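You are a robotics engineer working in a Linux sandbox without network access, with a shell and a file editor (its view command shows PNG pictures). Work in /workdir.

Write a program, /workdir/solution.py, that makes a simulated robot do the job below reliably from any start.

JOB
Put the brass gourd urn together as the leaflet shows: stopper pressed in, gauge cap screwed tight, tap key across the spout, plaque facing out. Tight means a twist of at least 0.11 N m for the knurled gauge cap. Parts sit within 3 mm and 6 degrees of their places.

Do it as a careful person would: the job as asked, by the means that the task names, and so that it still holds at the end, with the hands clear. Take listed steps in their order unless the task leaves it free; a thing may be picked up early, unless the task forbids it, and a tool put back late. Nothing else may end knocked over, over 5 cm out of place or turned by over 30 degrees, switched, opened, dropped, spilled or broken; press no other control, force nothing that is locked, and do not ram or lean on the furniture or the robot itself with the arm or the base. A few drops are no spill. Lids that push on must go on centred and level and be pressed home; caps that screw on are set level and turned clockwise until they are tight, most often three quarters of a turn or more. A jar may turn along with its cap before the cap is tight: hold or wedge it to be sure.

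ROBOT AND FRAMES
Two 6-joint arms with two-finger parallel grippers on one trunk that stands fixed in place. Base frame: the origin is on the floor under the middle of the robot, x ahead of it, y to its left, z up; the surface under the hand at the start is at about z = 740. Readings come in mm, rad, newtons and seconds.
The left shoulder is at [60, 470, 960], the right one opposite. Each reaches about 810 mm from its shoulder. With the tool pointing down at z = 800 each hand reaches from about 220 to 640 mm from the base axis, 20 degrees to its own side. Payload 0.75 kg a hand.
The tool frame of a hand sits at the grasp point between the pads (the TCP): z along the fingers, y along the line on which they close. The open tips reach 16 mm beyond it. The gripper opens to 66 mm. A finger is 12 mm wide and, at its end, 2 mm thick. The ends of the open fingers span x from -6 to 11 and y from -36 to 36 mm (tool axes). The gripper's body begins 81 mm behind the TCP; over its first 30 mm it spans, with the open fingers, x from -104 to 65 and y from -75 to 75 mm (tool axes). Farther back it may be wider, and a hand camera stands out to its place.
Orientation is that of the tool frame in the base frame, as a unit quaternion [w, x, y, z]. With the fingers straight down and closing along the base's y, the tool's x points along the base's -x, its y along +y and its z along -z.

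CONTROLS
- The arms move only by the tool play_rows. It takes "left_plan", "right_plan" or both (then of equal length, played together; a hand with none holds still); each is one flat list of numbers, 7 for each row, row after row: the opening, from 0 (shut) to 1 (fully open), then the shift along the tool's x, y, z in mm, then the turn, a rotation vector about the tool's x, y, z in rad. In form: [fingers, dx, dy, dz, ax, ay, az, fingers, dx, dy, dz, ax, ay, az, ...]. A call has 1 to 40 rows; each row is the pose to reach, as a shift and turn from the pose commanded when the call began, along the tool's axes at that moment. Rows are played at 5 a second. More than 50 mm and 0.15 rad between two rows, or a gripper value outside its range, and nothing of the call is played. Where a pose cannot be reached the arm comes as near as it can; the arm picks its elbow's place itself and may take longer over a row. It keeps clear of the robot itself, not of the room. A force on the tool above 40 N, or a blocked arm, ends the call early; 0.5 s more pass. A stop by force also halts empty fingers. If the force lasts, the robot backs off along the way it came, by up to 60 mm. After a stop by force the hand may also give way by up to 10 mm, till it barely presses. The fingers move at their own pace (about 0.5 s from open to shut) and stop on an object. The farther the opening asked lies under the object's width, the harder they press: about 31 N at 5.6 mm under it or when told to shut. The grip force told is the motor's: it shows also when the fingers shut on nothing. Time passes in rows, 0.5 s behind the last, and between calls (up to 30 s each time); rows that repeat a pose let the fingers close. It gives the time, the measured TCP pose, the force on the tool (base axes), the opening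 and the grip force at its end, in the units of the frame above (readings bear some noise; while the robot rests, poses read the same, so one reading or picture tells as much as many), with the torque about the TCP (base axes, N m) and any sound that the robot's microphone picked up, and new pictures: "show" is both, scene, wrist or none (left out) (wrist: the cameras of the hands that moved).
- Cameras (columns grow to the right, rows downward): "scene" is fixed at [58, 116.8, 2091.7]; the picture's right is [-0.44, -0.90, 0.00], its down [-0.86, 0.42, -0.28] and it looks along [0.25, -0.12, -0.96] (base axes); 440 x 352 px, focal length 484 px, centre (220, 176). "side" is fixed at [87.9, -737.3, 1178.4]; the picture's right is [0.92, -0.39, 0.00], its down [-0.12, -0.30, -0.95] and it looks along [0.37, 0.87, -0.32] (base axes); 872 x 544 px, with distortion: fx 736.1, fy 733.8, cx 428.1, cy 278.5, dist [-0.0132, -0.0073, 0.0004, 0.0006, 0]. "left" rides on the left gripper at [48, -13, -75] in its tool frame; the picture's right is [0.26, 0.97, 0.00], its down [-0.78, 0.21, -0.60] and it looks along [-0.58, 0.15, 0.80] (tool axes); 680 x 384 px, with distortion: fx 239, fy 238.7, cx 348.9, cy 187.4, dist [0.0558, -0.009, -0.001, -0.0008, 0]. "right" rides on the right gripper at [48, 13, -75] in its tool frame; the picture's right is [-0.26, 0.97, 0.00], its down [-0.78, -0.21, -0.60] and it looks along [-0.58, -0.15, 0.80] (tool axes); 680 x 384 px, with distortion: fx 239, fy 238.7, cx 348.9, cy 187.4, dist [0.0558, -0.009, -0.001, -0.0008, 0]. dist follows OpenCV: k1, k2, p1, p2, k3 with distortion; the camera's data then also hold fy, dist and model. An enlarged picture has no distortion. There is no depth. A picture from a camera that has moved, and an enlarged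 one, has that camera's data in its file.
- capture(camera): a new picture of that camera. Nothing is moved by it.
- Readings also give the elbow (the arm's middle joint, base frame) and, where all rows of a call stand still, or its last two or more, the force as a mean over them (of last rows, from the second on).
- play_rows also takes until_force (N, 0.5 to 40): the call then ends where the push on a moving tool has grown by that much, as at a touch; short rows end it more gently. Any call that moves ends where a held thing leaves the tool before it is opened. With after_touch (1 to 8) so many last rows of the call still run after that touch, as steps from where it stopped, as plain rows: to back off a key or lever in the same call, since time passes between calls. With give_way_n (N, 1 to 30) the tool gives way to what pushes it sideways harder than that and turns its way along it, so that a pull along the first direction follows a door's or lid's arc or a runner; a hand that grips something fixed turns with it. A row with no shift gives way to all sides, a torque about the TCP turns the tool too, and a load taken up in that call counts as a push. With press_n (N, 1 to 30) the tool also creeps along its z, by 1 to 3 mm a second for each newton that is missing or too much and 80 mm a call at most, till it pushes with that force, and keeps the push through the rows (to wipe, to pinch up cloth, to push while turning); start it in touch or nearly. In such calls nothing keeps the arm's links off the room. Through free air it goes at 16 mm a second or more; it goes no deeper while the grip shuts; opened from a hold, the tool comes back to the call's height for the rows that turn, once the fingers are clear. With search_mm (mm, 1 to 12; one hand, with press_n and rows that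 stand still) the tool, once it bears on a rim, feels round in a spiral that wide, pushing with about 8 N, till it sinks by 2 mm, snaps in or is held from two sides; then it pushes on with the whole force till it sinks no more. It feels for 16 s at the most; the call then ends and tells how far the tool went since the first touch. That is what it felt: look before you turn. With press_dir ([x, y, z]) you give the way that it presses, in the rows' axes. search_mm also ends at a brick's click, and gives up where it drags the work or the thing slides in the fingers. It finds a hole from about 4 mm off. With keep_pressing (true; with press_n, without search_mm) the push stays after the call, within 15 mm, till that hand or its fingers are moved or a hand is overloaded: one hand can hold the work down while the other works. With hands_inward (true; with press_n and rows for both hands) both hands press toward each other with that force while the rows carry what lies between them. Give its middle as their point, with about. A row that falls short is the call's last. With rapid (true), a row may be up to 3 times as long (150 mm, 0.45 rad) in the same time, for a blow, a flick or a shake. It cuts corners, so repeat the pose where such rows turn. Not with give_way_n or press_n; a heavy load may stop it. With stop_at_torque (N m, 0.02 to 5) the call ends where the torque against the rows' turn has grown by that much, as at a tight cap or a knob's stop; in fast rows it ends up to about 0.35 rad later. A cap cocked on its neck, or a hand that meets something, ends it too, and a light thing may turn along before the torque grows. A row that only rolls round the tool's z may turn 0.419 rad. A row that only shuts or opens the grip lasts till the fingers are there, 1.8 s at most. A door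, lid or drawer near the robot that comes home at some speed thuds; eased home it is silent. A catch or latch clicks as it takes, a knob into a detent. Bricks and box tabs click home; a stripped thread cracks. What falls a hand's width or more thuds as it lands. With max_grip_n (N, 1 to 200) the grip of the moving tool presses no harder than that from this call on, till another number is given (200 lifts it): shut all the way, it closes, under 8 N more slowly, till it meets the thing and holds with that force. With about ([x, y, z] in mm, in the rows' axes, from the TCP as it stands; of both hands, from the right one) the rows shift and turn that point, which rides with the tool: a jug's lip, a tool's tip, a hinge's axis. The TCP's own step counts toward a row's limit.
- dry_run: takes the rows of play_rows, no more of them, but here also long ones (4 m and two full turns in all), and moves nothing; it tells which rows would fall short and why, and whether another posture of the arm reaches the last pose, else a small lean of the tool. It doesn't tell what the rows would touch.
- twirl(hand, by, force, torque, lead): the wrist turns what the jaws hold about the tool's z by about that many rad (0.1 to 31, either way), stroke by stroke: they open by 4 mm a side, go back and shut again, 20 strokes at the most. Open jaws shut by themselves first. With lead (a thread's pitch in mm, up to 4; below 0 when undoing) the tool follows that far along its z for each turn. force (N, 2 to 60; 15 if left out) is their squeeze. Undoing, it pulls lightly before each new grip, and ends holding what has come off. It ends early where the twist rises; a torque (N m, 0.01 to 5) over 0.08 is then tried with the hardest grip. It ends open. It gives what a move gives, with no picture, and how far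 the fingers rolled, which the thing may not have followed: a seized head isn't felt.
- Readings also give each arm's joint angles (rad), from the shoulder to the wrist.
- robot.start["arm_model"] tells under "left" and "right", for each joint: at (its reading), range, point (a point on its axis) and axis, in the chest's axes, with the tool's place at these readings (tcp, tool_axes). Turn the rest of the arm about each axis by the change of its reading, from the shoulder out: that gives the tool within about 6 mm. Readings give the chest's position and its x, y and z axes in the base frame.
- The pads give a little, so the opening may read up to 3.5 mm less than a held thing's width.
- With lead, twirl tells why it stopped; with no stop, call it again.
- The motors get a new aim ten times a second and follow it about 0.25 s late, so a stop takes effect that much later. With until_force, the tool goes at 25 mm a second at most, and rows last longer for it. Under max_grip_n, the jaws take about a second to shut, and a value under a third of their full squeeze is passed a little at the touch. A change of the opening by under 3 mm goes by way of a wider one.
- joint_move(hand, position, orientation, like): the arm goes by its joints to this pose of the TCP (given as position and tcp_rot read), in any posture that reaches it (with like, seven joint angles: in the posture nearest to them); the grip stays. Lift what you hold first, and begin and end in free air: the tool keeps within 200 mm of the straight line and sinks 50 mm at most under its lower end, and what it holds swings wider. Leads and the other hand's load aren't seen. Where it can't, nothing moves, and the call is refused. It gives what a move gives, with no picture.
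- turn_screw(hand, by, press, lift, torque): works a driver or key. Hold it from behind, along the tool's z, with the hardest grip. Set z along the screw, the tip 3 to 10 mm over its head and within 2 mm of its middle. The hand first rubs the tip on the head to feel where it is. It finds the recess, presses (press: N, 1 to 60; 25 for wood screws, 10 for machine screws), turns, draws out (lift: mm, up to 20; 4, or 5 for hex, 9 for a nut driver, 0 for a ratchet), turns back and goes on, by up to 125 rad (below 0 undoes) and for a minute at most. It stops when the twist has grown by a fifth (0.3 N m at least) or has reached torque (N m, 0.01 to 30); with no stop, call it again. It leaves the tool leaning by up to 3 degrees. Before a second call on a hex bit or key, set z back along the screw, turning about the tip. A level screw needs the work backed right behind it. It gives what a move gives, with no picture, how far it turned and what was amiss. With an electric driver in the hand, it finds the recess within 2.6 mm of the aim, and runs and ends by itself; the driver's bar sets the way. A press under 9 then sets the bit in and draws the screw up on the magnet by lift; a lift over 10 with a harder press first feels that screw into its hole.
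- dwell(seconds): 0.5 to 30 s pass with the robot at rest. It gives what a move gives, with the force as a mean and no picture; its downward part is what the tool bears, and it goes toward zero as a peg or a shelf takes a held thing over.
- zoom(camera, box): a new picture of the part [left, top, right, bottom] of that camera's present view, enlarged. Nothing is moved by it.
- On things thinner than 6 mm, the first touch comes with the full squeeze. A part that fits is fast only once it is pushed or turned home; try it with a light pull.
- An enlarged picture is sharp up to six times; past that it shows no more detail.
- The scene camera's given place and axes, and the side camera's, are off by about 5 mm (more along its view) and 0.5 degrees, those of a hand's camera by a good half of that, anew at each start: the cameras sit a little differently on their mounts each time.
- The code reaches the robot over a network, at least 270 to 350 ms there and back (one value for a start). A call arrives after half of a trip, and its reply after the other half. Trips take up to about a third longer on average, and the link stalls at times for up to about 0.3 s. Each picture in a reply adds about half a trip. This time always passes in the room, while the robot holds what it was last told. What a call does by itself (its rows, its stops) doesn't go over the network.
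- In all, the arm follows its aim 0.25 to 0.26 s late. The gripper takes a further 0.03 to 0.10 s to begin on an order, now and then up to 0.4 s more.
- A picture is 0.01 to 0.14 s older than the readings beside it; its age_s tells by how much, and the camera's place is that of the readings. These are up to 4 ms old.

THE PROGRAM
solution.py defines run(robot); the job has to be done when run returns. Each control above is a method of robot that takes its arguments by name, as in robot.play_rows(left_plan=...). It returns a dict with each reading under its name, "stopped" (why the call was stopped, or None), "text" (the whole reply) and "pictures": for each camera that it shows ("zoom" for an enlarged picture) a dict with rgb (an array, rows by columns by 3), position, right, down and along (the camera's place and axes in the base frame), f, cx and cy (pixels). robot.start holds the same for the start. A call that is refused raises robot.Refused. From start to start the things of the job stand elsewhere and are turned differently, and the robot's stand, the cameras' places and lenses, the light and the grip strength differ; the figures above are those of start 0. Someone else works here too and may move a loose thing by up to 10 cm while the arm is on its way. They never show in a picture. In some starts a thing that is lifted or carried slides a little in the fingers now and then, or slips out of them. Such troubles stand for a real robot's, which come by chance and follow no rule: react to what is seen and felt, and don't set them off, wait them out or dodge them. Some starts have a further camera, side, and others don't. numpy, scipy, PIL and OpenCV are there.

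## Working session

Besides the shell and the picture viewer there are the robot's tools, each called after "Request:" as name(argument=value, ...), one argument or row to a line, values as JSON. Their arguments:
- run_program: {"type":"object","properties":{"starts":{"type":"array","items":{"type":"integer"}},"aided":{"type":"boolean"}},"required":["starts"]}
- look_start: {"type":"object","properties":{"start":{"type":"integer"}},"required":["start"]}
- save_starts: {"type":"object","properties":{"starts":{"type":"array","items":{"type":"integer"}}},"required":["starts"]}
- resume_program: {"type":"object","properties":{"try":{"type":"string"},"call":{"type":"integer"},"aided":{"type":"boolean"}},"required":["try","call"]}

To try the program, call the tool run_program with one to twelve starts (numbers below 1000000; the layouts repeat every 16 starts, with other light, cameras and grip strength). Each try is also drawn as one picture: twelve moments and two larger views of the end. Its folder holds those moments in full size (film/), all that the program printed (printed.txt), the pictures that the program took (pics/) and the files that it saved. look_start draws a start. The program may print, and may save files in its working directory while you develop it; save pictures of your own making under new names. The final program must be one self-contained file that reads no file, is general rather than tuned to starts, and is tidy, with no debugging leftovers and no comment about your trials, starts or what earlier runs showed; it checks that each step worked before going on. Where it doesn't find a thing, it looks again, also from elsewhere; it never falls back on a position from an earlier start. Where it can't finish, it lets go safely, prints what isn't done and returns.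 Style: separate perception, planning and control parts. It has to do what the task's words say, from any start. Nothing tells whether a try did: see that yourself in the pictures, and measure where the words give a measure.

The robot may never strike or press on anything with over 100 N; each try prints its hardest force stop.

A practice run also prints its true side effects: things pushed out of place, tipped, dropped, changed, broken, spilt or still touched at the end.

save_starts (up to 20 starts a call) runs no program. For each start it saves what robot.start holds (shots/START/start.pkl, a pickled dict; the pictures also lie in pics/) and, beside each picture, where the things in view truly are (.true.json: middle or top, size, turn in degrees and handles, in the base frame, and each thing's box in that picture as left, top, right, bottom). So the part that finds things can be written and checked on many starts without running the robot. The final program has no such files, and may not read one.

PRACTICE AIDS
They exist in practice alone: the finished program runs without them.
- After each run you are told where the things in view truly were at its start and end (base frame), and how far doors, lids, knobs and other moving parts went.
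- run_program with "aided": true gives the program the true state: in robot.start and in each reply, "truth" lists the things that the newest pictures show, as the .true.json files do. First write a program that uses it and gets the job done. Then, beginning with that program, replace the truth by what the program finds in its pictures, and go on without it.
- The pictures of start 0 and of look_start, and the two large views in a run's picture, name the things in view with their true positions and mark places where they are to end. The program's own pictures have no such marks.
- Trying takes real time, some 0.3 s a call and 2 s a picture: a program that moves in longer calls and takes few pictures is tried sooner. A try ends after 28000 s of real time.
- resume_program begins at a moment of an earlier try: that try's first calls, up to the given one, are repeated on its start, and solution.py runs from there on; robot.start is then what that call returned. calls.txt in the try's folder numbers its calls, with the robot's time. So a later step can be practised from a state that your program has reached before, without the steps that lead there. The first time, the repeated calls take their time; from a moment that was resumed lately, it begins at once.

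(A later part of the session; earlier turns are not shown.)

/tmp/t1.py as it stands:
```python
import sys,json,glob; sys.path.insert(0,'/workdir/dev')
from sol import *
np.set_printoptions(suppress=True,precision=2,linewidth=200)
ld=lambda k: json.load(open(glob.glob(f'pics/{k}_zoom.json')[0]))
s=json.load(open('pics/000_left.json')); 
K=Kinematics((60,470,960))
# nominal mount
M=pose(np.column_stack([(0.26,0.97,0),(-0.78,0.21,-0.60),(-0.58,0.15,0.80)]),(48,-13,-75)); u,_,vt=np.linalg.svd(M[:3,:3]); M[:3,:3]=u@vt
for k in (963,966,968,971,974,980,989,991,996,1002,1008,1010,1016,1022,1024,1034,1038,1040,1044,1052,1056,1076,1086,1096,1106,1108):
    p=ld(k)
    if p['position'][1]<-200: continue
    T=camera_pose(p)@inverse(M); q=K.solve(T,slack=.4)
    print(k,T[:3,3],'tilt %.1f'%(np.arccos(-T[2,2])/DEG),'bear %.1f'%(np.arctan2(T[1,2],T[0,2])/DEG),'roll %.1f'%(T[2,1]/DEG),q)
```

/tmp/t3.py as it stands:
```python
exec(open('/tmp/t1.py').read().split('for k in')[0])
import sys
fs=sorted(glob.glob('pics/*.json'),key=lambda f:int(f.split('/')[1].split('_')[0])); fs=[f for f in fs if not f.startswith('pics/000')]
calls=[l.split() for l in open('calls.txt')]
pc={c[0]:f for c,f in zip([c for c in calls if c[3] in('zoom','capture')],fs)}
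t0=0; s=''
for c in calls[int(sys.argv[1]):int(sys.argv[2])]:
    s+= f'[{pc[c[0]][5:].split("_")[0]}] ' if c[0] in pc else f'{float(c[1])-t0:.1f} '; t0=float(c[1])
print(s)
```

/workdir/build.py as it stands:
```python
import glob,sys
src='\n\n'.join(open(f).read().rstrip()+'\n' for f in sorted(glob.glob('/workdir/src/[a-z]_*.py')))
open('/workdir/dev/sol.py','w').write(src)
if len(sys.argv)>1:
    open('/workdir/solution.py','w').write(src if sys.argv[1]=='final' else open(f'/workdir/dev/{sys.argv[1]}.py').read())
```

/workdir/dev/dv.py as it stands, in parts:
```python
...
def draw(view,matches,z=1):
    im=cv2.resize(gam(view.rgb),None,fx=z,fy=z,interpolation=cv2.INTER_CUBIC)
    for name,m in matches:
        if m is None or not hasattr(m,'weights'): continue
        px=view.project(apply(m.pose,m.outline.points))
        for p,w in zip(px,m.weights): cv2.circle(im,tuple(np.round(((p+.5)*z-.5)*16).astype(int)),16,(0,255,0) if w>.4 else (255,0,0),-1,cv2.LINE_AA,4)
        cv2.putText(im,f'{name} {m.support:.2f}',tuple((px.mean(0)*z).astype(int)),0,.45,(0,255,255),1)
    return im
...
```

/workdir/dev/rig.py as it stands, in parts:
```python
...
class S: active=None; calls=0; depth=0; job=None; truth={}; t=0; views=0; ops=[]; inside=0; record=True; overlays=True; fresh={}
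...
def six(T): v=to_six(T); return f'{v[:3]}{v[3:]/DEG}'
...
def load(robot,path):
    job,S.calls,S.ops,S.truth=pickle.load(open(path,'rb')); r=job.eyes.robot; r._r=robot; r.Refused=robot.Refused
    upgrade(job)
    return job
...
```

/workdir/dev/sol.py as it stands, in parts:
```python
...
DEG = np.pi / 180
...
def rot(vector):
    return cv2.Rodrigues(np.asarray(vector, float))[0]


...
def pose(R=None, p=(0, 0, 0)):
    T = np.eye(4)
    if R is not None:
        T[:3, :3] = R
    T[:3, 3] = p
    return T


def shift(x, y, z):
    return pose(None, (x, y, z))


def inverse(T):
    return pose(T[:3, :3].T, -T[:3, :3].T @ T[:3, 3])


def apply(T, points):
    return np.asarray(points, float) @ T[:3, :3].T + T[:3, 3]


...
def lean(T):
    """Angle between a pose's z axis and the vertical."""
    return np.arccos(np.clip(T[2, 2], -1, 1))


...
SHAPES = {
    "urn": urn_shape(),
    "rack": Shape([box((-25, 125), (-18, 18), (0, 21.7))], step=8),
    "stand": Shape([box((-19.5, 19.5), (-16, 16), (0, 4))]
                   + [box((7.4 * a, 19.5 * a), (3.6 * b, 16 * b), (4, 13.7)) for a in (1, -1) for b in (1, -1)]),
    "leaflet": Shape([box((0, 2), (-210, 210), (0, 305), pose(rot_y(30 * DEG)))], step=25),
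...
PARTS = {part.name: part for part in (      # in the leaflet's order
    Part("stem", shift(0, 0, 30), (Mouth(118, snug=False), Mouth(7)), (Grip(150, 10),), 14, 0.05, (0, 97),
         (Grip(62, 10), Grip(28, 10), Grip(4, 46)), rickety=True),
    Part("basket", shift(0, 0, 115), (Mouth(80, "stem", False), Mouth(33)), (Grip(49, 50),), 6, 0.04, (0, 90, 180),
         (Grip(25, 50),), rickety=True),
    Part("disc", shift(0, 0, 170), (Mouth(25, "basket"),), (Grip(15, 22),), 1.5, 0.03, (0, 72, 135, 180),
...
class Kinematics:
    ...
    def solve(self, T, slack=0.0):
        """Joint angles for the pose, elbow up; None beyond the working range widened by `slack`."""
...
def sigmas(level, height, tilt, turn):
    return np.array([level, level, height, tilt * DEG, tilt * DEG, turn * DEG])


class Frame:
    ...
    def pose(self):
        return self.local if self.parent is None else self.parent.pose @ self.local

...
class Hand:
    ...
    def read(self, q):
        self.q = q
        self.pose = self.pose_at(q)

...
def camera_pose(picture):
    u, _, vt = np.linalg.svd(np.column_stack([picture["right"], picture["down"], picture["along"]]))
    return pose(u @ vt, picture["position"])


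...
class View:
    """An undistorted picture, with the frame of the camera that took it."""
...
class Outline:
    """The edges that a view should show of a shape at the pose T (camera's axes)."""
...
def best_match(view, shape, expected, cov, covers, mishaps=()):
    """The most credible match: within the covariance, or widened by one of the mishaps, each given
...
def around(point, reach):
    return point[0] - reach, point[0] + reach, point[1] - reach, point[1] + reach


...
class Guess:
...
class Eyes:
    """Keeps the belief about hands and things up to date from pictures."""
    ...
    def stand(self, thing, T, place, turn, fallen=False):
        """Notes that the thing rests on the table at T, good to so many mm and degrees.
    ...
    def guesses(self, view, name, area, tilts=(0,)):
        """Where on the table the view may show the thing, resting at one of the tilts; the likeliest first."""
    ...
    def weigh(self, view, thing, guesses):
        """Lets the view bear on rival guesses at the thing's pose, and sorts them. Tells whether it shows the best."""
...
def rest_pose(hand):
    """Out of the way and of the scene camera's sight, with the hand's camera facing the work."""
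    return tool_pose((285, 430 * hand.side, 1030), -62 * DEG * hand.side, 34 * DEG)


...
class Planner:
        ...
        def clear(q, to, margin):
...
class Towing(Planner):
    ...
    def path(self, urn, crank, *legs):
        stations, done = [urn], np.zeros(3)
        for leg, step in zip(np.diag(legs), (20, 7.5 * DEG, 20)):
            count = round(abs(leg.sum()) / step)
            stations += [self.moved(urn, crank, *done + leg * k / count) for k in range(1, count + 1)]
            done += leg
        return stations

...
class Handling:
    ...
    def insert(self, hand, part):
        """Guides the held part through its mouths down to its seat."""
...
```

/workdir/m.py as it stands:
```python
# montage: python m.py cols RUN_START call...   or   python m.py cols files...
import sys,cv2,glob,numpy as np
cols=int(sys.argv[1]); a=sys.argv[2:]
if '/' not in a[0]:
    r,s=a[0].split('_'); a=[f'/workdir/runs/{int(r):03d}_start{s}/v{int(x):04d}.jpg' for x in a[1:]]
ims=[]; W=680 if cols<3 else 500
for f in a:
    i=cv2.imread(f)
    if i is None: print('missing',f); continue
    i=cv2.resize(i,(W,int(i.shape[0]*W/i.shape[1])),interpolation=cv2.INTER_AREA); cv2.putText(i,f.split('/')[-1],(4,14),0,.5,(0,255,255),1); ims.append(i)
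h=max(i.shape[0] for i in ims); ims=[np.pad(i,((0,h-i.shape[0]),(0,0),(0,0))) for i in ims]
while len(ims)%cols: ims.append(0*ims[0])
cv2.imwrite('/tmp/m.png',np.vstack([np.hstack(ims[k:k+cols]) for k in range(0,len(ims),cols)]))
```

View /tmp/m.png

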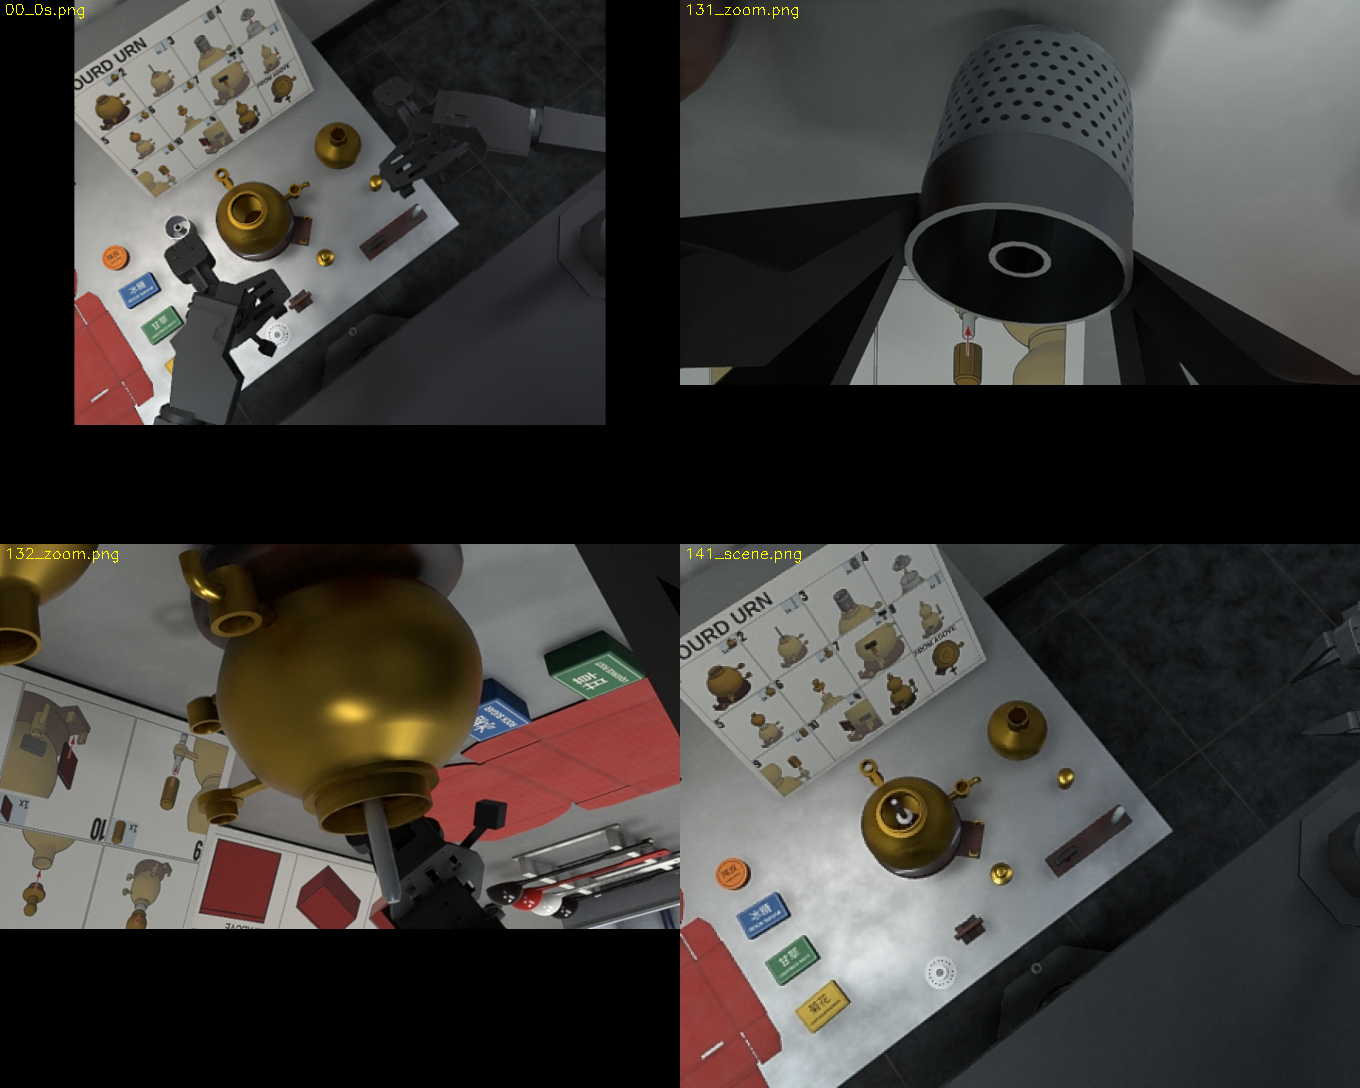

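```bash
cd /workdir; python build.py >/dev/null; cat > /tmp/h9.py <<'E'
import sys; sys.path.insert(0,'/workdir/dev')
from replay import *
P='/workdir/runs/055_start321/pics/'
rng=np.random.default_rng(0)
for n in (465,470,474,478,480,489,520,531,535,688,692):
    f=glob.glob(f'{P}{n}_*.png')[0]; meta=json.load(open(f[:-4]+'.json')); pic=dict(meta,rgb=cv2.imread(f)[...,::-1].copy())
    v=View(pic,None); best=[]
    for k in range(8):
        a=rng.normal(size=3); T=pose(rot(a),(rng.normal()*12,rng.normal()*8,190))@shift(*-SHAPES['basket'].centre)
        m=best_match(v,SHAPES['basket'],T,np.diag(sigmas(3,3,5,4)**2),[])
        if m: best.append((m.support,m,T))
    _,m,T=max(best,key=lambda m:m[0])
    print(n,int(v.focal),v.centre.round(),f'{m.support:.2f}',m.outline.count,round(m.outline.length),'expected',round(Outline(v,SHAPES['basket'],T).length),six(inverse(T)@m.pose), 'cam',np.round(meta['position']),np.round(meta['along'],2))
E
python /tmp/h9.py; cd runs/055_start321; grep -n dwell calls.txt | head -30 | tr '\n' ' '; python /tmp/t3.py 116 420 | cut -c1-2500
```

```text
465 701 [397. 443.] 0.55 85 117 expected 130 [-3.6  6.1  0.2][-6.7 -6.8  0. ] cam [237. 126. 949.] [-0.1 -0.8 -0.6]
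470 696 [391. 448.] 0.07 77 106 expected 129 [ 2.1  2.5 -0.2][-3.4  2.5 -0. ] cam [ 208. -116.  950.] [-0.1  0.8 -0.6]
474 818 [414. 452.] 0.40 59 81 expected 74 [-1.8  0.4  1.9][-6.6 -7.3  0. ] cam [277. 233. 879.] [-0.1 -1.  -0.1]
478 802 [415. 457.] 0.38 108 148 expected 97 [-1.7 -3.4  1.8][ 10.4 -13.1   0.1] cam [ 288. -100.  937.] [-0.6  0.6 -0.6]
480 637 [366. 358.] 0.19 127 174 expected 235 [ 3.3  4.2 -1.6][-11.3   7.1   0.2] cam [269.  31. 911.] [ 0.1 -0.  -1. ]
489 399 [357. 303.] 0.15 168 318 expected 320 [-2.1 -4.7  1.2][ 5.8 -8.7 -0. ] cam [241.  24. 867.] [ 0.3  0.  -1. ]
520 623 [362. 351.] 0.36 147 202 expected 184 [-0.3 -1.7  7.5][ 10.9 -13.1   0.1] cam [270.  27. 928.] [-0.   0.1 -1. ]
531 554 [352. 339.] 0.21 138 189 expected 209 [5.6 5.5 0.4][-2.3 -8.3 -0.1] cam [275.  12. 916.] [-0.   0.1 -1. ]
535 389 [322. 296.] 0.26 178 353 expected 359 [-1.2 -2.3  0.9][-1.5 -8.3 -0. ] cam [283.   8. 878.] [-0.1  0.1 -1. ]
688 698 [401. 452.] 0.12 44 60 expected 73 [-0.6 -0.9 -3.2][-0.   1.7  0. ] cam [214. -21. 950.] [-0.1  0.8 -0.6]
692 825 [404. 438.] 0.73 42 58 expected 141 [ 2.4  7.6 -0.4][-10.    4.2   0.1] cam [260. 335. 878.] [-0.  -1.  -0.1]
111:111 171.7 s dwell 113:113 174.8 s dwell 442:442 1058.1 s dwell 443:443 1059.5 s dwell 484:484 1110.2 s dwell 485:485 1111.6 s dwell 657:657 1535.2 s dwell 658:658 1536.6 s dwell 766:766 1769.2 s dwell 767:767 1770.6 s dwell 807:807 1818.3 s dwell 808:808 1819.7 s dwell 885:885 1973.6 s dwell 886:886 1975.0 s dwell 1031:1031 2324.4 s dwell 1032:1032 2325.8 s dwell 1121:1121 2504.9 s dwell 1122:1122 2506.3 s dwell 1198:1198 2674.3 s dwell 1199:1199 2675.7 s dwell 1347:1347 3035.2 s dwell 1348:1348 3036.6 s dwell 1457:1457 3259.9 s dwell 1458:1458 3261.3 s dwell 1463:1463 3270.8 s dwell 1464:1464 3272.1 s dwell 1465:1465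 3273.6 s dwell 1466:1466 3275.0 s dwell 1467:1467 3276.5 s dwell 1468:1468 3277.9 s dwell [142] [143] [144] [145] [146] [147] [148] [149] [150] [151] [152] [153] [154] [155] 9.1 [158] 5.4 1.0 6.3 [163] 7.1 1.0 3.2 [168] 6.5 [170] 5.2 [173] [174] 4.9 1.0 5.3 [179] [180] 6.0 1.0 5.2 [185] [186] 3.4 [188] 5.7 1.0 5.0 [193] 7.0 1.0 3.2 [197] 4.6 [200] 6.4 [202] 7.1 1.0 5.4 [207] 7.8 1.0 3.2 [211] 6.0 [214] 5.0 [216] 5.1 [218] 7.1 1.0 5.0 [223] 3.0 [225] 7.7 1.0 3.0 [230] 5.0 [232] 6.1 [234] 7.4 1.0 5.8 [239] 8.4 1.0 3.3 [243] 6.0 [246] 5.0 [248] 6.1 1.0 5.0 [252] 5.7 [255] 4.1 [257] 6.7 1.0 4.7 [261] 5.2 [263] 3.7 [266] 4.5 [268] 5.4 [270] 7.6 [272] 6.0 [275] 5.7 [277] 4.4 [279] 5.4 [281] 5.3 [283] 6.1 1.0 4.0 [288] 7.3 1.0 4.4 [292] 4.9 [294] 7.7 1.0 4.8 [299] 3.1 [301] 6.7 1.0 4.4 [305] 7.2 1.0 5.2 [310] 6.4 1.0 3.4 [314] 4.0 [316] 6.6 [318] 2.4 [321] 6.3 [323] 6.1 [325] 4.7 [327] 5.9 1.0 4.8 [331] 5.6 [334] 4.1 [336] 3.7 [338] 7.3 1.0 5.8 [342] 6.7 1.0 4.6 [347] 5.6 1.1 3.0 [351] 4.0 [353] 6.4 [355] 5.0 [357] 6.7 [359] 7.9 1.0 6.4 [364] 8.4 1.0 3.4 [368] 6.1 [370] 5.0 [372] 4.1 [374] 3.2 [377] 4.8 [379] 7.4 1.0 5.0 [383] 4.9 [385] 5.3 1.0 4.0 [389] 4.6 1.0 4.7 [394] 7.3 0.9 3.4 [398] 6.1 1.0 5.9 [402] 6.8 1.0 3.0 [406] 5.2 1.0 5.6 [411] 6.6 1.0 3.0 [415] 4.4 [417] 5.2 1.0 5.4 [421] 2.4 [423] 8.3 1.0 3.2 [428] 5.4 1.0 5.2 [432] 6.3 1.0 3.4 [436] 4.0 [438] 5.8 [440] 2.4 [442] 6.3 [444] 5.3 [447] 5.0 [449] 6.7 1.0 2.9 [453] 4.4 1.0 5.8 [457] 6.7 1.0 3.2 [461] 5.1 1.0 4.5 [465] 5.3 1.0 4.6 [470] 5.5 1.0 3.4 [474] 4.1 
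```

```bash
cd /workdir/runs/055_start321; python /tmp/t3.py 405 445 | cut -c1-1500; ls /workdir/shots | tr '\n' ' '; cd /workdir;  python m.py 3 $(for n in 465 470 474 478 480 481 489 490 491; do ls runs/055_start321/pics/${n}_*.png; done | tr '\n' ' '); cat dev/dv.py; sed -n 1,200p src/d_belief.py
```

```text
986.6 [461] 5.1 1.0 4.5 [465] 5.3 1.0 4.6 [470] 5.5 1.0 3.4 [474] 4.1 1.0 4.6 [478] 7.2 [480] [481] 2.6 [483] [484] [485] 1.6 1.2 2.8 [489] [490] [491] 2.0 1.2 1.2 1.8 1.8 1.4 1.4 2.0 2.0 
0 1 10 100 1004 1005 1006 1007 101 102 103 11 12 13 14 15 16 17 18 19 2 3 4 5 50008 50009 50010 50011 6 7 8 9 # dev helpers: overlays and truth comparison
import sol
from sol import *
from show import *
def truth_poses(tr):
    W={}
    for t in tr or []:
        k=t['name'].split()[-1]
        if k in SHAPES and 'foot_top_z' in t and 'gift' not in t['name']:
            W[k]=pose(rot_z(t['yaw']*DEG),[*t['centre'][:2],t['foot_top_z'][0]])
            if k=='urn': W[k]=W[k]@shift(-6.5,28.5,0)
    return W
def draw(view,matches,z=1):
    im=cv2.resize(gam(view.rgb),None,fx=z,fy=z,interpolation=cv2.INTER_CUBIC)
    for name,m in matches:
        if m is None or not hasattr(m,'weights'): continue
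        px=view.project(apply(m.pose,m.outline.points))
        for p,w in zip(px,m.weights): cv2.circle(im,tuple(np.round(((p+.5)*z-.5)*16).astype(int)),16,(0,255,0) if w>.4 else (255,0,0),-1,cv2.LINE_AA,4)
        cv2.putText(im,f'{name} {m.support:.2f}',tuple((px.mean(0)*z).astype(int)),0,.45,(0,255,255),1)
    return im
LOG=[]
_bm=sol.best_match
def bm(view,shape,*a):
    m=_bm(view,shape,*a); n=[k for k,v in {**SHAPES,'plaque':LETTERED_PLAQUE if shape is LETTERED_PLAQUE else SHAPES['plaque']}.items() if v is shape]; LOG.append((view,n[0] if n else type(shape).__name__,m)); return m
sol.best_match=bm
# ======================================================================
# Perception I: one joint estimate of all poses and of the arms' and cameras' errors
# ======================================================================


class Belief:
    """Kalman filter over the small errors of every frame."""

    def __init__(self):
        self.cov = np.zeros((0, 0))
        self.frames = []

    def enrol(self, frame, sigma):
        size = len(self.cov)
        self.cov = np.pad(self.cov, (0, len(sigma)))
        self.cov[size:, size:] = np.diag(np.square(sigma))
        self.frames.append(frame)
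        return slice(size, len(self.cov))

    def relation(self, camera, thing):
        """The thing's pose in the camera's axes, and how it depends on the errors."""
        return inverse(camera.pose) @ thing.pose, adjoint(inverse(thing.pose)) @ (thing.jacobian() - camera.jacobian())

    def observe(self, camera, thing, seen, info, pull):
        """Takes in a measured relation: quadratic cost with `info` and `pull` about the pose `seen`."""
        applied = np.zeros(len(self.cov))
        for _ in range(3):
            now, J = self.relation(camera, thing)
            gain = self.cov @ J.T @ np.linalg.inv(np.eye(6) + info @ J @ self.cov @ J.T)
            total = gain @ (pull - info @ (to_six(inverse(seen) @ now) - J @ applied))
            for frame in self.frames:
                frame.correct((total - applied)[frame.span])
            applied = total
        self.cov -= gain @ info @ J @ self.cov
        self.cov = (self.cov + self.cov.T) / 2


def remember(objects):
    """A function that puts the objects back into their present state."""
    states = [(vars(item), {key: value.copy() if isinstance(value, np.ndarray) else value
                            for key, value in vars(item).items()}) for item in objects]
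    return lambda: [live.update(state) for live, state in states]


def sigmas(level, height, tilt, turn):
    return np.array([level, level, height, tilt * DEG, tilt * DEG, turn * DEG])


class Frame:
    """A pose held relative to a parent frame (None: the robot's base)."""

    def __init__(self, belief, parent, local, sigma):
        self.belief, self.parent, self.local = belief, parent, local
        self.span = belief.enrol(self, sigma)

    @property
    def pose(self):
        return self.local if self.parent is None else self.parent.pose @ self.local

    def jacobian(self):
        J = np.zeros((6, len(self.belief.cov))) if self.parent is None else self.parent.jacobian()
        J[:, self.span] += adjoint(self.pose)
        return J

    def correct(self, error):
        self.local = self.local @ from_six(error)

    def doubt(self, sigma, about=None):
        """Covariance, in the frame's axes, of a move given in the axes of the pose `about`."""
        A = np.eye(6) if about is None else adjoint(inverse(self.pose) @ about)
        return A @ np.diag(np.square(sigma)) @ A.T

    def loosen(self, cov):
        self.belief.cov[self.span, self.span] += cov

    def put(self, parent, T, sigma, about=None):
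        """Starts afresh at the base-frame pose T."""
        self.parent, self.local = parent, inverse(parent.pose) @ T
        self.belief.cov[self.span, :] = self.belief.cov[:, self.span] = 0
        self.loosen(self.doubt(sigma, about))

    def hand_to(self, parent):
        """Changes the parent and keeps all that is known."""
        T, F = self.pose, np.eye(len(self.belief.cov))
        F[self.span] = adjoint(inverse(T)) @ (self.jacobian() - parent.jacobian())
        self.belief.cov = F @ self.belief.cov @ F.T
        self.parent, self.local = parent, inverse(parent.pose) @ T


class Thing(Frame):
    """`mishaps` are the shifts that it may suffer unseen where it now is, each as a covariance and its log odds.
    `doubts` counts the steps with it that failed, `denials` the last looks in a row that found its place empty."""

    def __init__(self, belief, name):
        super().__init__(belief, None, np.eye(4), np.zeros(6))
        self.name, self.shape = name, SHAPES[name]
        self.known, self.doubts, self.denials, self.mishaps = False, 0, 0, []

    def cloud(self):
        return apply(self.pose, self.shape.cloud)

    def middle(self):
        return apply(self.pose, self.shape.centre)

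    def on(self, other):
        """Whether it is the other thing, or moves along with it."""
        return self is other or isinstance(self.parent, Thing) and self.parent.on(other)

    def reframe(self, T):
        """Takes the pose T, in its present axes, for its own: it has been mistaken for its mirror image."""
        A, cov = adjoint(inverse(T)), self.belief.cov
        self.local, self.mishaps = self.local @ T, [(A @ mishap @ A.T, odds) for mishap, odds in self.mishaps]
        cov[self.span, :] = A @ cov[self.span, :]
        cov[:, self.span] = cov[:, self.span] @ A.T


class Hand:
    """Where a gripper truly is: the joint readings, plus joint offsets, bending under weight
    and a remainder that changes as the arm moves on."""

    REMAINDER = np.array([0.9, 0.9, 0.9, 0.25 * DEG, 0.25 * DEG, 0.25 * DEG])

    def __init__(self, belief, name, kinematics, q):
        self.belief, self.name, self.kinematics = belief, name, kinematics
        self.side = 1 if name == "left" else -1
        self.errors = np.zeros(18)
        self.span = belief.enrol(self, np.concatenate([
            np.array([1.5, 1.5, 1.5, 2.5, 2.5, 2.5, 0, 0.2, 0.4, 1.5, 1.0, 0]) * DEG, self.REMAINDER]))
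        self.opening, self.load = FULL_OPENING, 0.0
        self.camera = self.held = self.grip = None
        self.q = self.q_looked = q
        self.correct(0)

    def bent(self, q):
        return q + self.errors[:6] + self.errors[6:12] * self.kinematics.weight_torques(q, self.load)

    def pose_at(self, q):
        return self.kinematics.tool(self.bent(q)) @ from_six(self.errors[12:])

    def joints_for(self, T, slack=0.0):
        """The joint readings at which the tool is truly at T."""
        q = self.kinematics.solve(T @ inverse(from_six(self.errors[12:])), slack)
        return None if q is None else 2 * q - self.bent(q)

    def read(self, q):
        self.q = q
        self.pose = self.pose_at(q)

    def correct(self, error):
        self.errors += error
        self.read(self.q)

    def jacobian(self):
        twists = self.kinematics.twists(self.bent(self.q))
        J = np.zeros((6, len(self.belief.cov)))
        J[:, self.span] = np.hstack([twists, twists * self.kinematics.weight_torques(self.q, self.load),
                                     adjoint(self.pose)])
        return J

    def age(self):
        """Lets the remainder fade by the way that the arm has gone since the last picture."""
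        way = np.linalg.norm((self.q - self.q_looked) * (1, 1, 1, 0.5, 0.5, 0.3))
        kept = np.exp(-(way / 0.6) ** 2 - 0.015 * (way > 0.002))
        last, cov = slice(self.span.stop - 6, self.span.stop), self.belief.cov
        cov[last, :] *= kept
        cov[:, last] *= kept
        cov[last, last] += np.diag((1 - kept ** 2) * self.REMAINDER ** 2)
        self.errors[12:] *= kept
        self.q_looked = self.q
        self.read(self.q)

    def strain(self, amount=1.5):
        """Allows for a contact force, come or gone, that bends the arm unseen."""
        last = slice(self.span.stop - 6, self.span.stop)
        self.belief.cov[last, last] += np.diag((amount * self.REMAINDER) ** 2)

    def pieces(self, opening=None):
        """The gripper's shapes with their places in the tool's axes."""
        half = (self.opening if opening is None else opening) / 2
        return ([(FINGERS[side], shift(0, side * half, 0)) for side in (1, -1)]
                + [(shape, np.eye(4)) for shape in PALM + [LENS[self.side]]])

    def links(self, q=None):
        """Shoulder, elbow and wrist."""
        return self.kinematics.chain(self.bent(self.q if q is None else q))[2][1:4]

    def limbs(self):
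        shoulder, elbow, wrist = self.links()
        return Shape([rod(shoulder, elbow, 45), rod(elbow, wrist, 40)], step=200)
```

View /tmp/m.png

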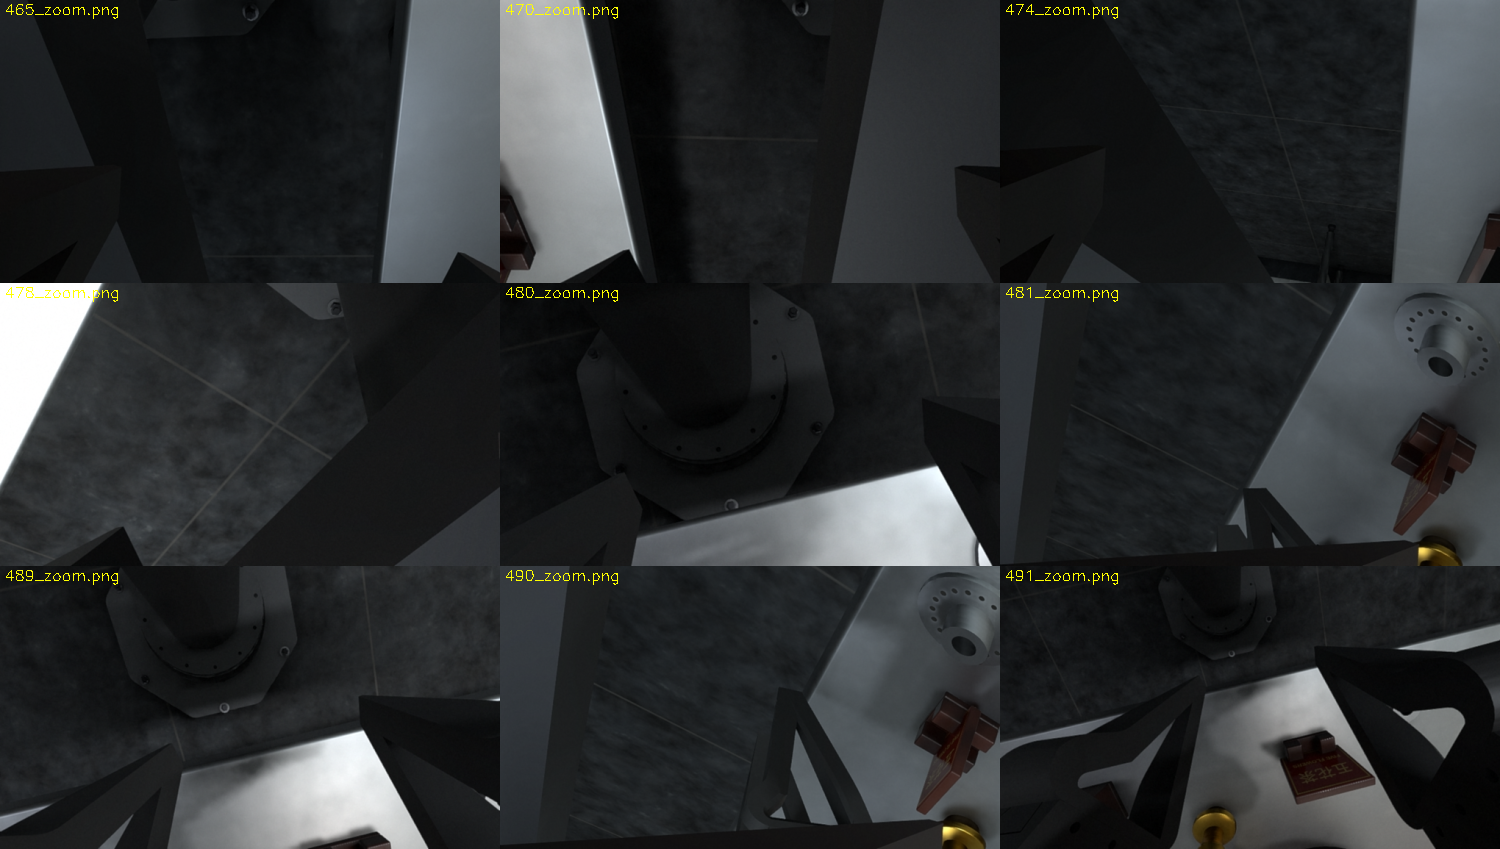

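Request:
save_starts(
  starts=[321],
)

```text
shots/321: start.pkl, pics/000_scene.true.json, pics/000_right.true.json, pics/000_left.true.json, pics/000_side.true.json
```

```bash
cd /workdir; cat src/b_models.py
```

```text
# ======================================================================
# Models: the shapes of the kit, its surroundings and the grippers
# ======================================================================

TABLE_Z = 740.0
PLATFORM_X, PLATFORM_Z = 170.0, 838.0       # the front and top of what the robot's arms stand on
TAP_R, GAUGE_R, HOLDER_R, HOLDER_BEARING = 98.5, 96.5, 100.2, -135 * DEG


class Shape:
    """A rigid group of solids. Its origin is the middle of its foot, with z up."""

    def __init__(self, solids, round_=False, step=5.0):
        self.solids, self.round = solids, round_
        self.cloud = np.vstack([s.surface(step)[0] for s in solids])
        self.low, self.high = self.cloud.min(0), self.cloud.max(0)
        self.centre = (self.low + self.high) / 2
        self.radius = np.linalg.norm(self.cloud - self.centre, axis=1).max()

    def resting(self, tilt):
        """Its pose when it rests on the plane z = 0, tilted by so many degrees, with its middle over the origin."""
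        T = pose(rot_x(tilt * DEG))
        return shift(*-apply(T, self.centre)[:2], -apply(T, self.cloud)[:, 2].min()) @ T

    def shows(self, points, _):
        """Which of its edge samples are true enough to be matched."""
        return np.ones(len(points), bool)

    def distance(self, points, cap):
        """Signed distances of the points from the shape, as far as they are under `cap`."""
        best = np.full(len(points), float(cap))
        near = np.flatnonzero(np.maximum(self.low - points, points - self.high).max(1) < cap)
        for solid in self.solids if len(near) else ():
            close = near[np.linalg.norm(points[near] - solid.centre, axis=1) < solid.radius + cap]
            best[close] = np.minimum(best[close], solid.distance(points[close]))
        return best


def urn_shape():
    belly = [(0, 17), (41, 17), (41, 24), (46.4, 28), (51.6, 32), (56.6, 36), (63.2, 44), (67.2, 52), (70, 60),
             (71.9, 70), (71.5, 80), (69, 90), (65.2, 100), (60.8, 108), (54.2, 116), (46.3, 122), (38.2, 128),
             (34, 131), (28, 131), (28, 30), (0, 30)]
    tap, gauge, holder = shift(0, -TAP_R, 0), shift(GAUGE_R, 0, 0), spin(HOLDER_BEARING)
    pipe = pose(rot_x(np.pi / 2), (0, 0, 52.4))
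    solids = [
        Lathe([(0, 0), (76, 0), (76, 15.9), (73.8, 18.1), (0, 18.1)]),
        Lathe(belly, soft=(1, 17, 18, 19)),
        Lathe([(28.6, 130.7), (36.1, 130.7), (36.1, 136), (30.1, 136), (30.1, 148), (28.6, 148)], soft=(0,)),
        Lathe([(0, 39.9), (12.4, 39.9), (12.4, 65.5), (8.9, 65.5), (7.5, 62.5), (7.5, 41), (0, 41)], tap,
              soft=(5,), marks=(3,)),
        Lathe([(0, 55), (5.4, 55), (5.4, 87), (0, 87)], pipe, soft=(1, 2)),
        Lathe([(0, 110), (4.9, 110), (4.9, 121), (0, 121)], pipe, soft=(1, 2)),
        Lathe([(0, 37.3), (4.9, 37.3), (4.9, 45.4), (0, 45.4)], shift(0, -128.1, 0), soft=(2,)),
        Lathe([(6.8, 103.8), (13.5, 103.8), (13.5, 109.8), (9.2, 109.8), (9.2, 117.9), (7.7, 117.9), (6.8, 116)],
              gauge, marks=(5,)),
        Lathe([(0, 44.5), (10.6, 44.5), (10.6, 59.5), (8.8, 59.5), (7, 56.5), (7, 47), (0, 47)], gauge,
              soft=(5,), marks=(3,)),
        box((55, 84), (-4.3, 4.3), (103.8, 108.9)),
        box((50, 87), (-4.3, 4.3), (48, 52.1)),
        box((60, 109.2), (-29, 29), (3.4, 10.9), holder)]
    for side in (1, -1):
        solids.append(box((93.6, 106.9), (26.4 * side, 29 * side), (10.9, 27.2), holder))
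        for x, inward in ((93.6, 1), (106.9, -1)):
            lip = ((0, 10.9), (3, 10.9), (3, 20), (1, 27.2), (0, 27.2))
            solids.append(Block([(x + inward * t, side * y, z) for t, z in lip for y in (22.1, 26.4)], holder))
    return Shape(solids, step=8)


def turned(profile, **edges):
    return Shape([Lathe(profile, **edges)], round_=True)


SHAPES = {
    "urn": urn_shape(),
    "rack": Shape([box((-25, 125), (-18, 18), (0, 21.7))], step=8),
    "stand": Shape([box((-19.5, 19.5), (-16, 16), (0, 4))]
                   + [box((7.4 * a, 19.5 * a), (3.6 * b, 16 * b), (4, 13.7)) for a in (1, -1) for b in (1, -1)]),
    "leaflet": Shape([box((0, 2), (-210, 210), (0, 305), pose(rot_y(30 * DEG)))], step=25),
    "stem": turned([(0, 0), (21.5, 0), (23, 2), (23, 5), (6.5, 15), (5, 17.5), (5, 81.8), (11, 81.8), (11, 84.8),
                    (5, 84.8), (5, 160.5), (2, 165), (0, 165)], soft=(4, 5, 6, 9)),
    "basket": turned([(5.7, 0), (22.4, 0), (24.95, 3.5), (24.95, 37.9), (24.95, 55), (23.3, 55), (23.3, 3),
                      (7.15, 3), (7.15, 50), (5.65, 50)], marks=(3,)),
    "disc": turned([(5.7, 0), (24.95, 0), (24.95, 3), (11, 3), (11, 17), (5.7, 17)]),
    "dome": turned([(31, 0), (35.1, 0), (35.1, 12), (38.4, 16), (41.7, 20), (45.6, 25), (48.3, 31), (49.3, 37),
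                    (49.2, 44), (47.9, 52), (44.5, 60), (37.6, 68), (27.1, 76), (19.3, 82), (16.5, 87),
                    (16.5, 104), (14.7, 104), (14, 100), (14, 80), (31, 55)], marks=(2,)),
    "stopper": Shape([Lathe([(0, 0), (11, 0), (15, 10), (0, 10)], soft=(2,)),
                      Lathe([(0, 10), (17.9, 10), (17.9, 13.6), (13, 15.8), (8, 17.5), (8, 27.7), (10.3, 31.3),
                             (10.3, 33.4), (8, 37.5), (0, 39)], soft=range(3, 9), marks=(2,))], round_=True),
    "cap": turned([(9.3, 0), (13.55, 0), (13.55, 34.9), (10.8, 36.8), (0, 37), (0, 30), (9.3, 30)], marks=(2,)),
    "key": Shape([Lathe([(0, 0), (5.5, 0), (6.9, 2), (6.9, 24.6), (9, 24.7), (5, 27.8), (5, 33), (0, 33)],
                        soft=(3, 5, 6)),
                  box((-20.1, 20.1), (-6, 6), (31.8, 46.8), rounded=3.0)]),
    "tube": turned([(0, 0), (5, 0), (6, 1)] + [(6, z) for z in range(25, 66, 10)] + [(6, 89), (5, 90), (0, 90)],
                   marks=(1, 9), lines=range(3, 8)),
    "plaque": Shape([box((-24.8, 24.8), (-3, 3), (0, 43.7))]),
}
LETTERED_PLAQUE = Shape(SHAPES["plaque"].solids
                        + [Border([(x, -3, z) for x in (-23.0, 23.0) for z in (1.8, 41.9)], (0, -1, 0))])
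PLATFORM = Shape([box((-200, PLATFORM_X), (-700, 700), (TABLE_Z, PLATFORM_Z))], step=200)
FULL_OPENING = 66.0
PAD = np.array([3.0, 0.0, 8.0])     # where a part is held, in the tool's axes
ANY_WAY = tuple(np.arange(36) * 10 * DEG)


@dataclass(frozen=True)
class Grip:
    height: float               # of the held point, on the part's axis
    width: float
    bearings: tuple = ANY_WAY   # ways the tool may point, in the part's axes; all leave the part looking alike

    @property
    def opening(self):
        return min(self.width + 16, FULL_OPENING)


@dataclass(frozen=True)
class Mouth:
    """A place where a part has to find its way in or over something."""
    height: float               # of the part above its seat
    guide: str = "urn"          # the thing whose top it is centred on
    snug: bool = True           # from here on the part is led, and the hand only follows


@dataclass(frozen=True, eq=False)
class Part:
    name: str
    seat: np.ndarray            # its finished pose, in the urn's axes
    mouths: tuple
    grips: tuple
    depth: float                # how much lower it is gripped where there is room for that
    mass: float
    rests: tuple                # tilts about its x axis (degrees) at which it stays on the table
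    low_grips: tuple = ()       # for turning it over
    leans: tuple = (0.0,)       # tilts about its x axis with which it still goes in
    proud: float = 0.0          # how high above the seat it rests before it is pressed or screwed home
    perches: tuple = ()         # tilts (degrees) at which it may be left askew on its last mouth
    rickety: bool = False       # it has play in its seat, where a push would shove it off centre
    exact: bool = True


ALONG, ACROSS = (0, np.pi), (np.pi / 2, -np.pi / 2)
PARTS = {part.name: part for part in (      # in the leaflet's order
    Part("stem", shift(0, 0, 30), (Mouth(118, snug=False), Mouth(7)), (Grip(150, 10),), 14, 0.05, (0, 97),
         (Grip(62, 10), Grip(28, 10), Grip(4, 46)), rickety=True),
    Part("basket", shift(0, 0, 115), (Mouth(80, "stem", False), Mouth(33)), (Grip(49, 50),), 6, 0.04, (0, 90, 180),
         (Grip(25, 50),), rickety=True),
    Part("disc", shift(0, 0, 170), (Mouth(25, "basket"),), (Grip(15, 22),), 1.5, 0.03, (0, 72, 135, 180),
         (Grip(1.5, 50),), rickety=True),
    Part("dome", shift(0, 0, 136), (Mouth(59, snug=False), Mouth(12)), (Grip(99, 33),), 3, 0.15,
         (0, 75, 100, 125, 180), perches=(10, 20)),
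    Part("stopper", shift(0, 0, 230), (Mouth(10, "dome"),), (Grip(33.5, 20),), 5.5, 0.03, (0, 55, 111),
         proud=2, perches=(15, 30)),
    Part("key", shift(0, -TAP_R, 43.8), (Mouth(21.7),), (Grip(42, 12, ALONG), Grip(43, 40, ACROSS)), 3.5, 0.03,
         (0, 92, 180), (Grip(14, 14, ACROSS),)),
    Part("tube", shift(GAUGE_R, 0, 50), (Mouth(68),), (Grip(83, 12),), 4, 0.02, (0, 90)),
    Part("cap", shift(GAUGE_R, 0, 110), (Mouth(30, "tube", False), Mouth(8)), (Grip(28, 27),), 8, 0.03, (0, 90, 180),
         proud=4.3),
    Part("plaque", spin(HOLDER_BEARING) @ shift(HOLDER_R, 0, 10.9) @ spin(np.pi / 2), (Mouth(16.3),),
         tuple(Grip(36, 50 if k % 2 else 6, (k * np.pi / 2,)) for k in range(4)), 5, 0.02, (0, -90, 90),
         tuple(Grip(14, 50, (bearing,)) for bearing in ACROSS), leans=(0.0, 2 * DEG, 4 * DEG)))}


@dataclass(frozen=True)
class Crank:
    """A fitting by which the urn can be towed."""
    bearing: float
    radius: float
    grip: Grip


INWARD = tuple(np.pi + np.array([0, 20, -20, 40, -40]) * DEG)
CRANKS = (Crank(-np.pi / 2, TAP_R, Grip(59, 25, INWARD)), Crank(0, GAUGE_R, Grip(109, 27, INWARD)),
          Crank(0, GAUGE_R, Grip(55, 21, INWARD)))


class Jaws(Shape):
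    """Both fingers' wedges and knuckles. Only their outer outline is true enough to be matched."""

    def __init__(self, opening):
        super().__init__([solid.moved(shift(0, side * opening / 2, 0)) for side in (1, -1)
                          for solid in finger_solids(side)[:2]], step=20)

    def shows(self, points, rim):
        return rim & ((points[:, 2] > -33) | ((points[:, 2] < -36) & (points[:, 0] > 19.5)))


def finger_solids(side):
    """One finger of a shut gripper: the wedge, the knuckle and the carriage."""
    sections = ((16, (-1.6, 8.5), (-0.4, 0.4)), (-35, (-19.2, 18.7), (4.3, 22.8)))
    return [Block([(x, side * y, z) for z, xs, ys in sections for x in xs for y in ys]),
            Lathe([(0, 6), (8.3, 6), (8.3, 25.5), (0, 25.5)], pose(rot_x(-side * np.pi / 2), (18.6, 0, -48.7))),
            box((-24, 19), (5 * side, 26 * side), (-72, -38))]


FINGERS = {side: Shape(finger_solids(side), step=6) for side in (1, -1)}
FINGERTIPS = {side: Shape([Block([(x, side * y, z) for z, xs, ys in ((16, (-1.6, 8.5), (0, 1.5)),
                                                                     (-4, (-8.5, 12.5), (1.4, 9.2)))
                                  for x in xs for y in ys])], step=2.5) for side in (1, -1)}
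PALM = [Shape([solid], step=10) for solid in (
    box((-27, 27), (-76, 76), (-102, -73)),
    box((-45, 28), (-26, 26), (-150, -102)),
    box((-28, 28), (-32, 32), (-222, -150)),
    Block([(x, y, z) for x, z in ((-118, -118), (-104, -86), (-70, -106), (-78, -138), (-45, -138), (-45, -118))
           for y in (-25, 25)]))]
LENS = {side: Shape([box((44, 66), (side, -27 * side), (-97, -72))], step=8) for side in (1, -1)}
```

```bash
cd /workdir; mkdir -p /tmp/ov; cat > /tmp/i1.py <<'E'
import sys; sys.path.insert(0,'/workdir/dev')
from replay import *
S.record=False
start=pickle.load(open('/workdir/shots/321/start.pkl','rb'))
class R: pass
r=R(); r.start=start; E=Eyes(r)
P='/workdir/runs/055_start321/pics/'
def view_of(n,name):
    f=glob.glob(f'{P}{n}_*.png')[0]; meta=json.load(open(f[:-4]+'.json')); pic=dict(meta,rgb=cv2.imread(f)[...,::-1].copy())
    for h in E.hands.values(): h.read(h.kinematics.solve(rest_pose(h)))
    h=E.hands[name]; T=camera_pose(pic)@inverse(E.mounts[name]); q=h.kinematics.solve(T,slack=.3); h.read(q)
    return View(pic,h.camera)
for h in E.hands.values(): E.belief.cov[h.span.start:h.span.start+12]*=.3;E.belief.cov[:,h.span.start:h.span.start+12]*=.3
b=E.things['basket']; tilts=PARTS['basket'].rests
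if __name__=='__main__':
    mid=np.array([222,25,765.])
    v=view_of(465,'left'); near=E.guesses(v,'basket',around(mid,60),tilts); dv.LOG.clear()
    for g in near[:8]: print(f'{g.rating:.2f} s{g.match.support:.2f} len{g.match.outline.length:.0f}',apply(g.pose,b.shape.centre),round(lean(g.pose)/DEG))
    E.stand(b,near[0].pose,5,5); rivals=[Guess(g.pose) for g in near[:8]]
    for n,h in ((465,'left'),(470,'right'),(474,'left'),(478,'right'),(480,'left'),(481,'right'),(490,'right')):
        v=view_of(n,h); E.weigh(v,b,rivals); print(n,[round(g.match.outline.length) if g.match else None for g in rivals[:4]])
        cv2.imwrite(f'/tmp/ov/{n}.png',dv.draw(v,[('b',rivals[0].match)])[...,::-1])
E
python /tmp/i1.py; python m.py 3 /tmp/ov/{465,470,474,478,480,481}.png
```

```text
0.57 s0.57 len551 [231.5 -26.2 764.8] 90
0.42 s0.42 len166 [279.   43.  767.5] 180
0.36 s0.36 len281 [231.5  27.8 764.8] 90
0.34 s0.34 len211 [231.   40.  767.5] 180
0.30 s0.30 len340 [231.5  12.8 764.8] 90
0.24 s0.24 len188 [228.6  42.5 764.8] 90
0.23 s0.23 len317 [237.  -23.  767.5] 180
0.22 s0.22 len368 [234.   -8.  767.5] 180
   0 weigh 7 s0.57 l83 h1 | 6 s0.56 l84 h2 | -1 s0.41 l180 h-90 | -1 s0.43 l84 h2 [232.6 -13.8 767.1] true None
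465 [549, 546, 171, 366]
   0 weigh 2 s0.34 l83 h1 | -3 s0.29 l84 h2 | -9 s0.33 l84 h2 | -12 s0.17 l180 h-90 [232.6 -13.8 767.1] true None
470 [229, 298, 351, 195]
   0 weigh 4 s0.57 l94 h2 | -0 s0.41 l83 h1 | -1 s0.58 l94 h2 | -13 s0.58 l94 h2 [249. 35.5 766.6] true None
474 [549, 554, 551, 549]
   0 weigh 5 s0.53 l94 h3 | 2 s0.51 l94 h3 | 2 s0.41 l94 h2 | -1 s0.64 l94 h3 [243.7 -9.3 766.7] true None
478 [377, 395, 239, 549]
   0 weigh 14 s0.65 l90 h2 | 10 s0.63 l90 h2 | 8 s0.51 l90 h2 | 7 s0.52 l90 h2 [240.5 31. 765.] true None
480 [505, 541, 527, 521]
missing /tmp/ov/481.pngTraceback (most recent call last):
  File "/tmp/i1.py", line 21, in <module>
    v=view_of(n,h); E.weigh(v,b,rivals); print(n,[round(g.match.outline.length) if g.match else None for g in rivals[:4]])
  File "/tmp/i1.py", line 11, in view_of
    h=E.hands[name]; T=camera_pose(pic)@inverse(E.mounts[name]); q=h.kinematics.solve(T,slack=.3); h.read(q)
                                                                                                   ~~~~~~^^^
  File "/workdir/dev/sol.py", line 753, in read
    self.pose = self.pose_at(q)
                ~~~~~~~~~~~~^^^
  File "/workdir/dev/sol.py", line 744, in pose_at
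    return self.kinematics.tool(self.bent(q)) @ from_six(self.errors[12:])
                                ~~~~~~~~~^^^
  File "/workdir/dev/sol.py", line 741, in bent
    return q + self.errors[:6] + self.errors[6:12] * self.kinematics.weight_torques(q, self.load)
           ~~^~~~~~~~~~~~~~~~~
TypeError: unsupported operand type(s) for +: 'NoneType' and 'float'
[ WARN:0@0.039] global loadsave.cpp:275 findDecoder imread_('/tmp/ov/481.png'): can't open/read file: check file path/integrity
```

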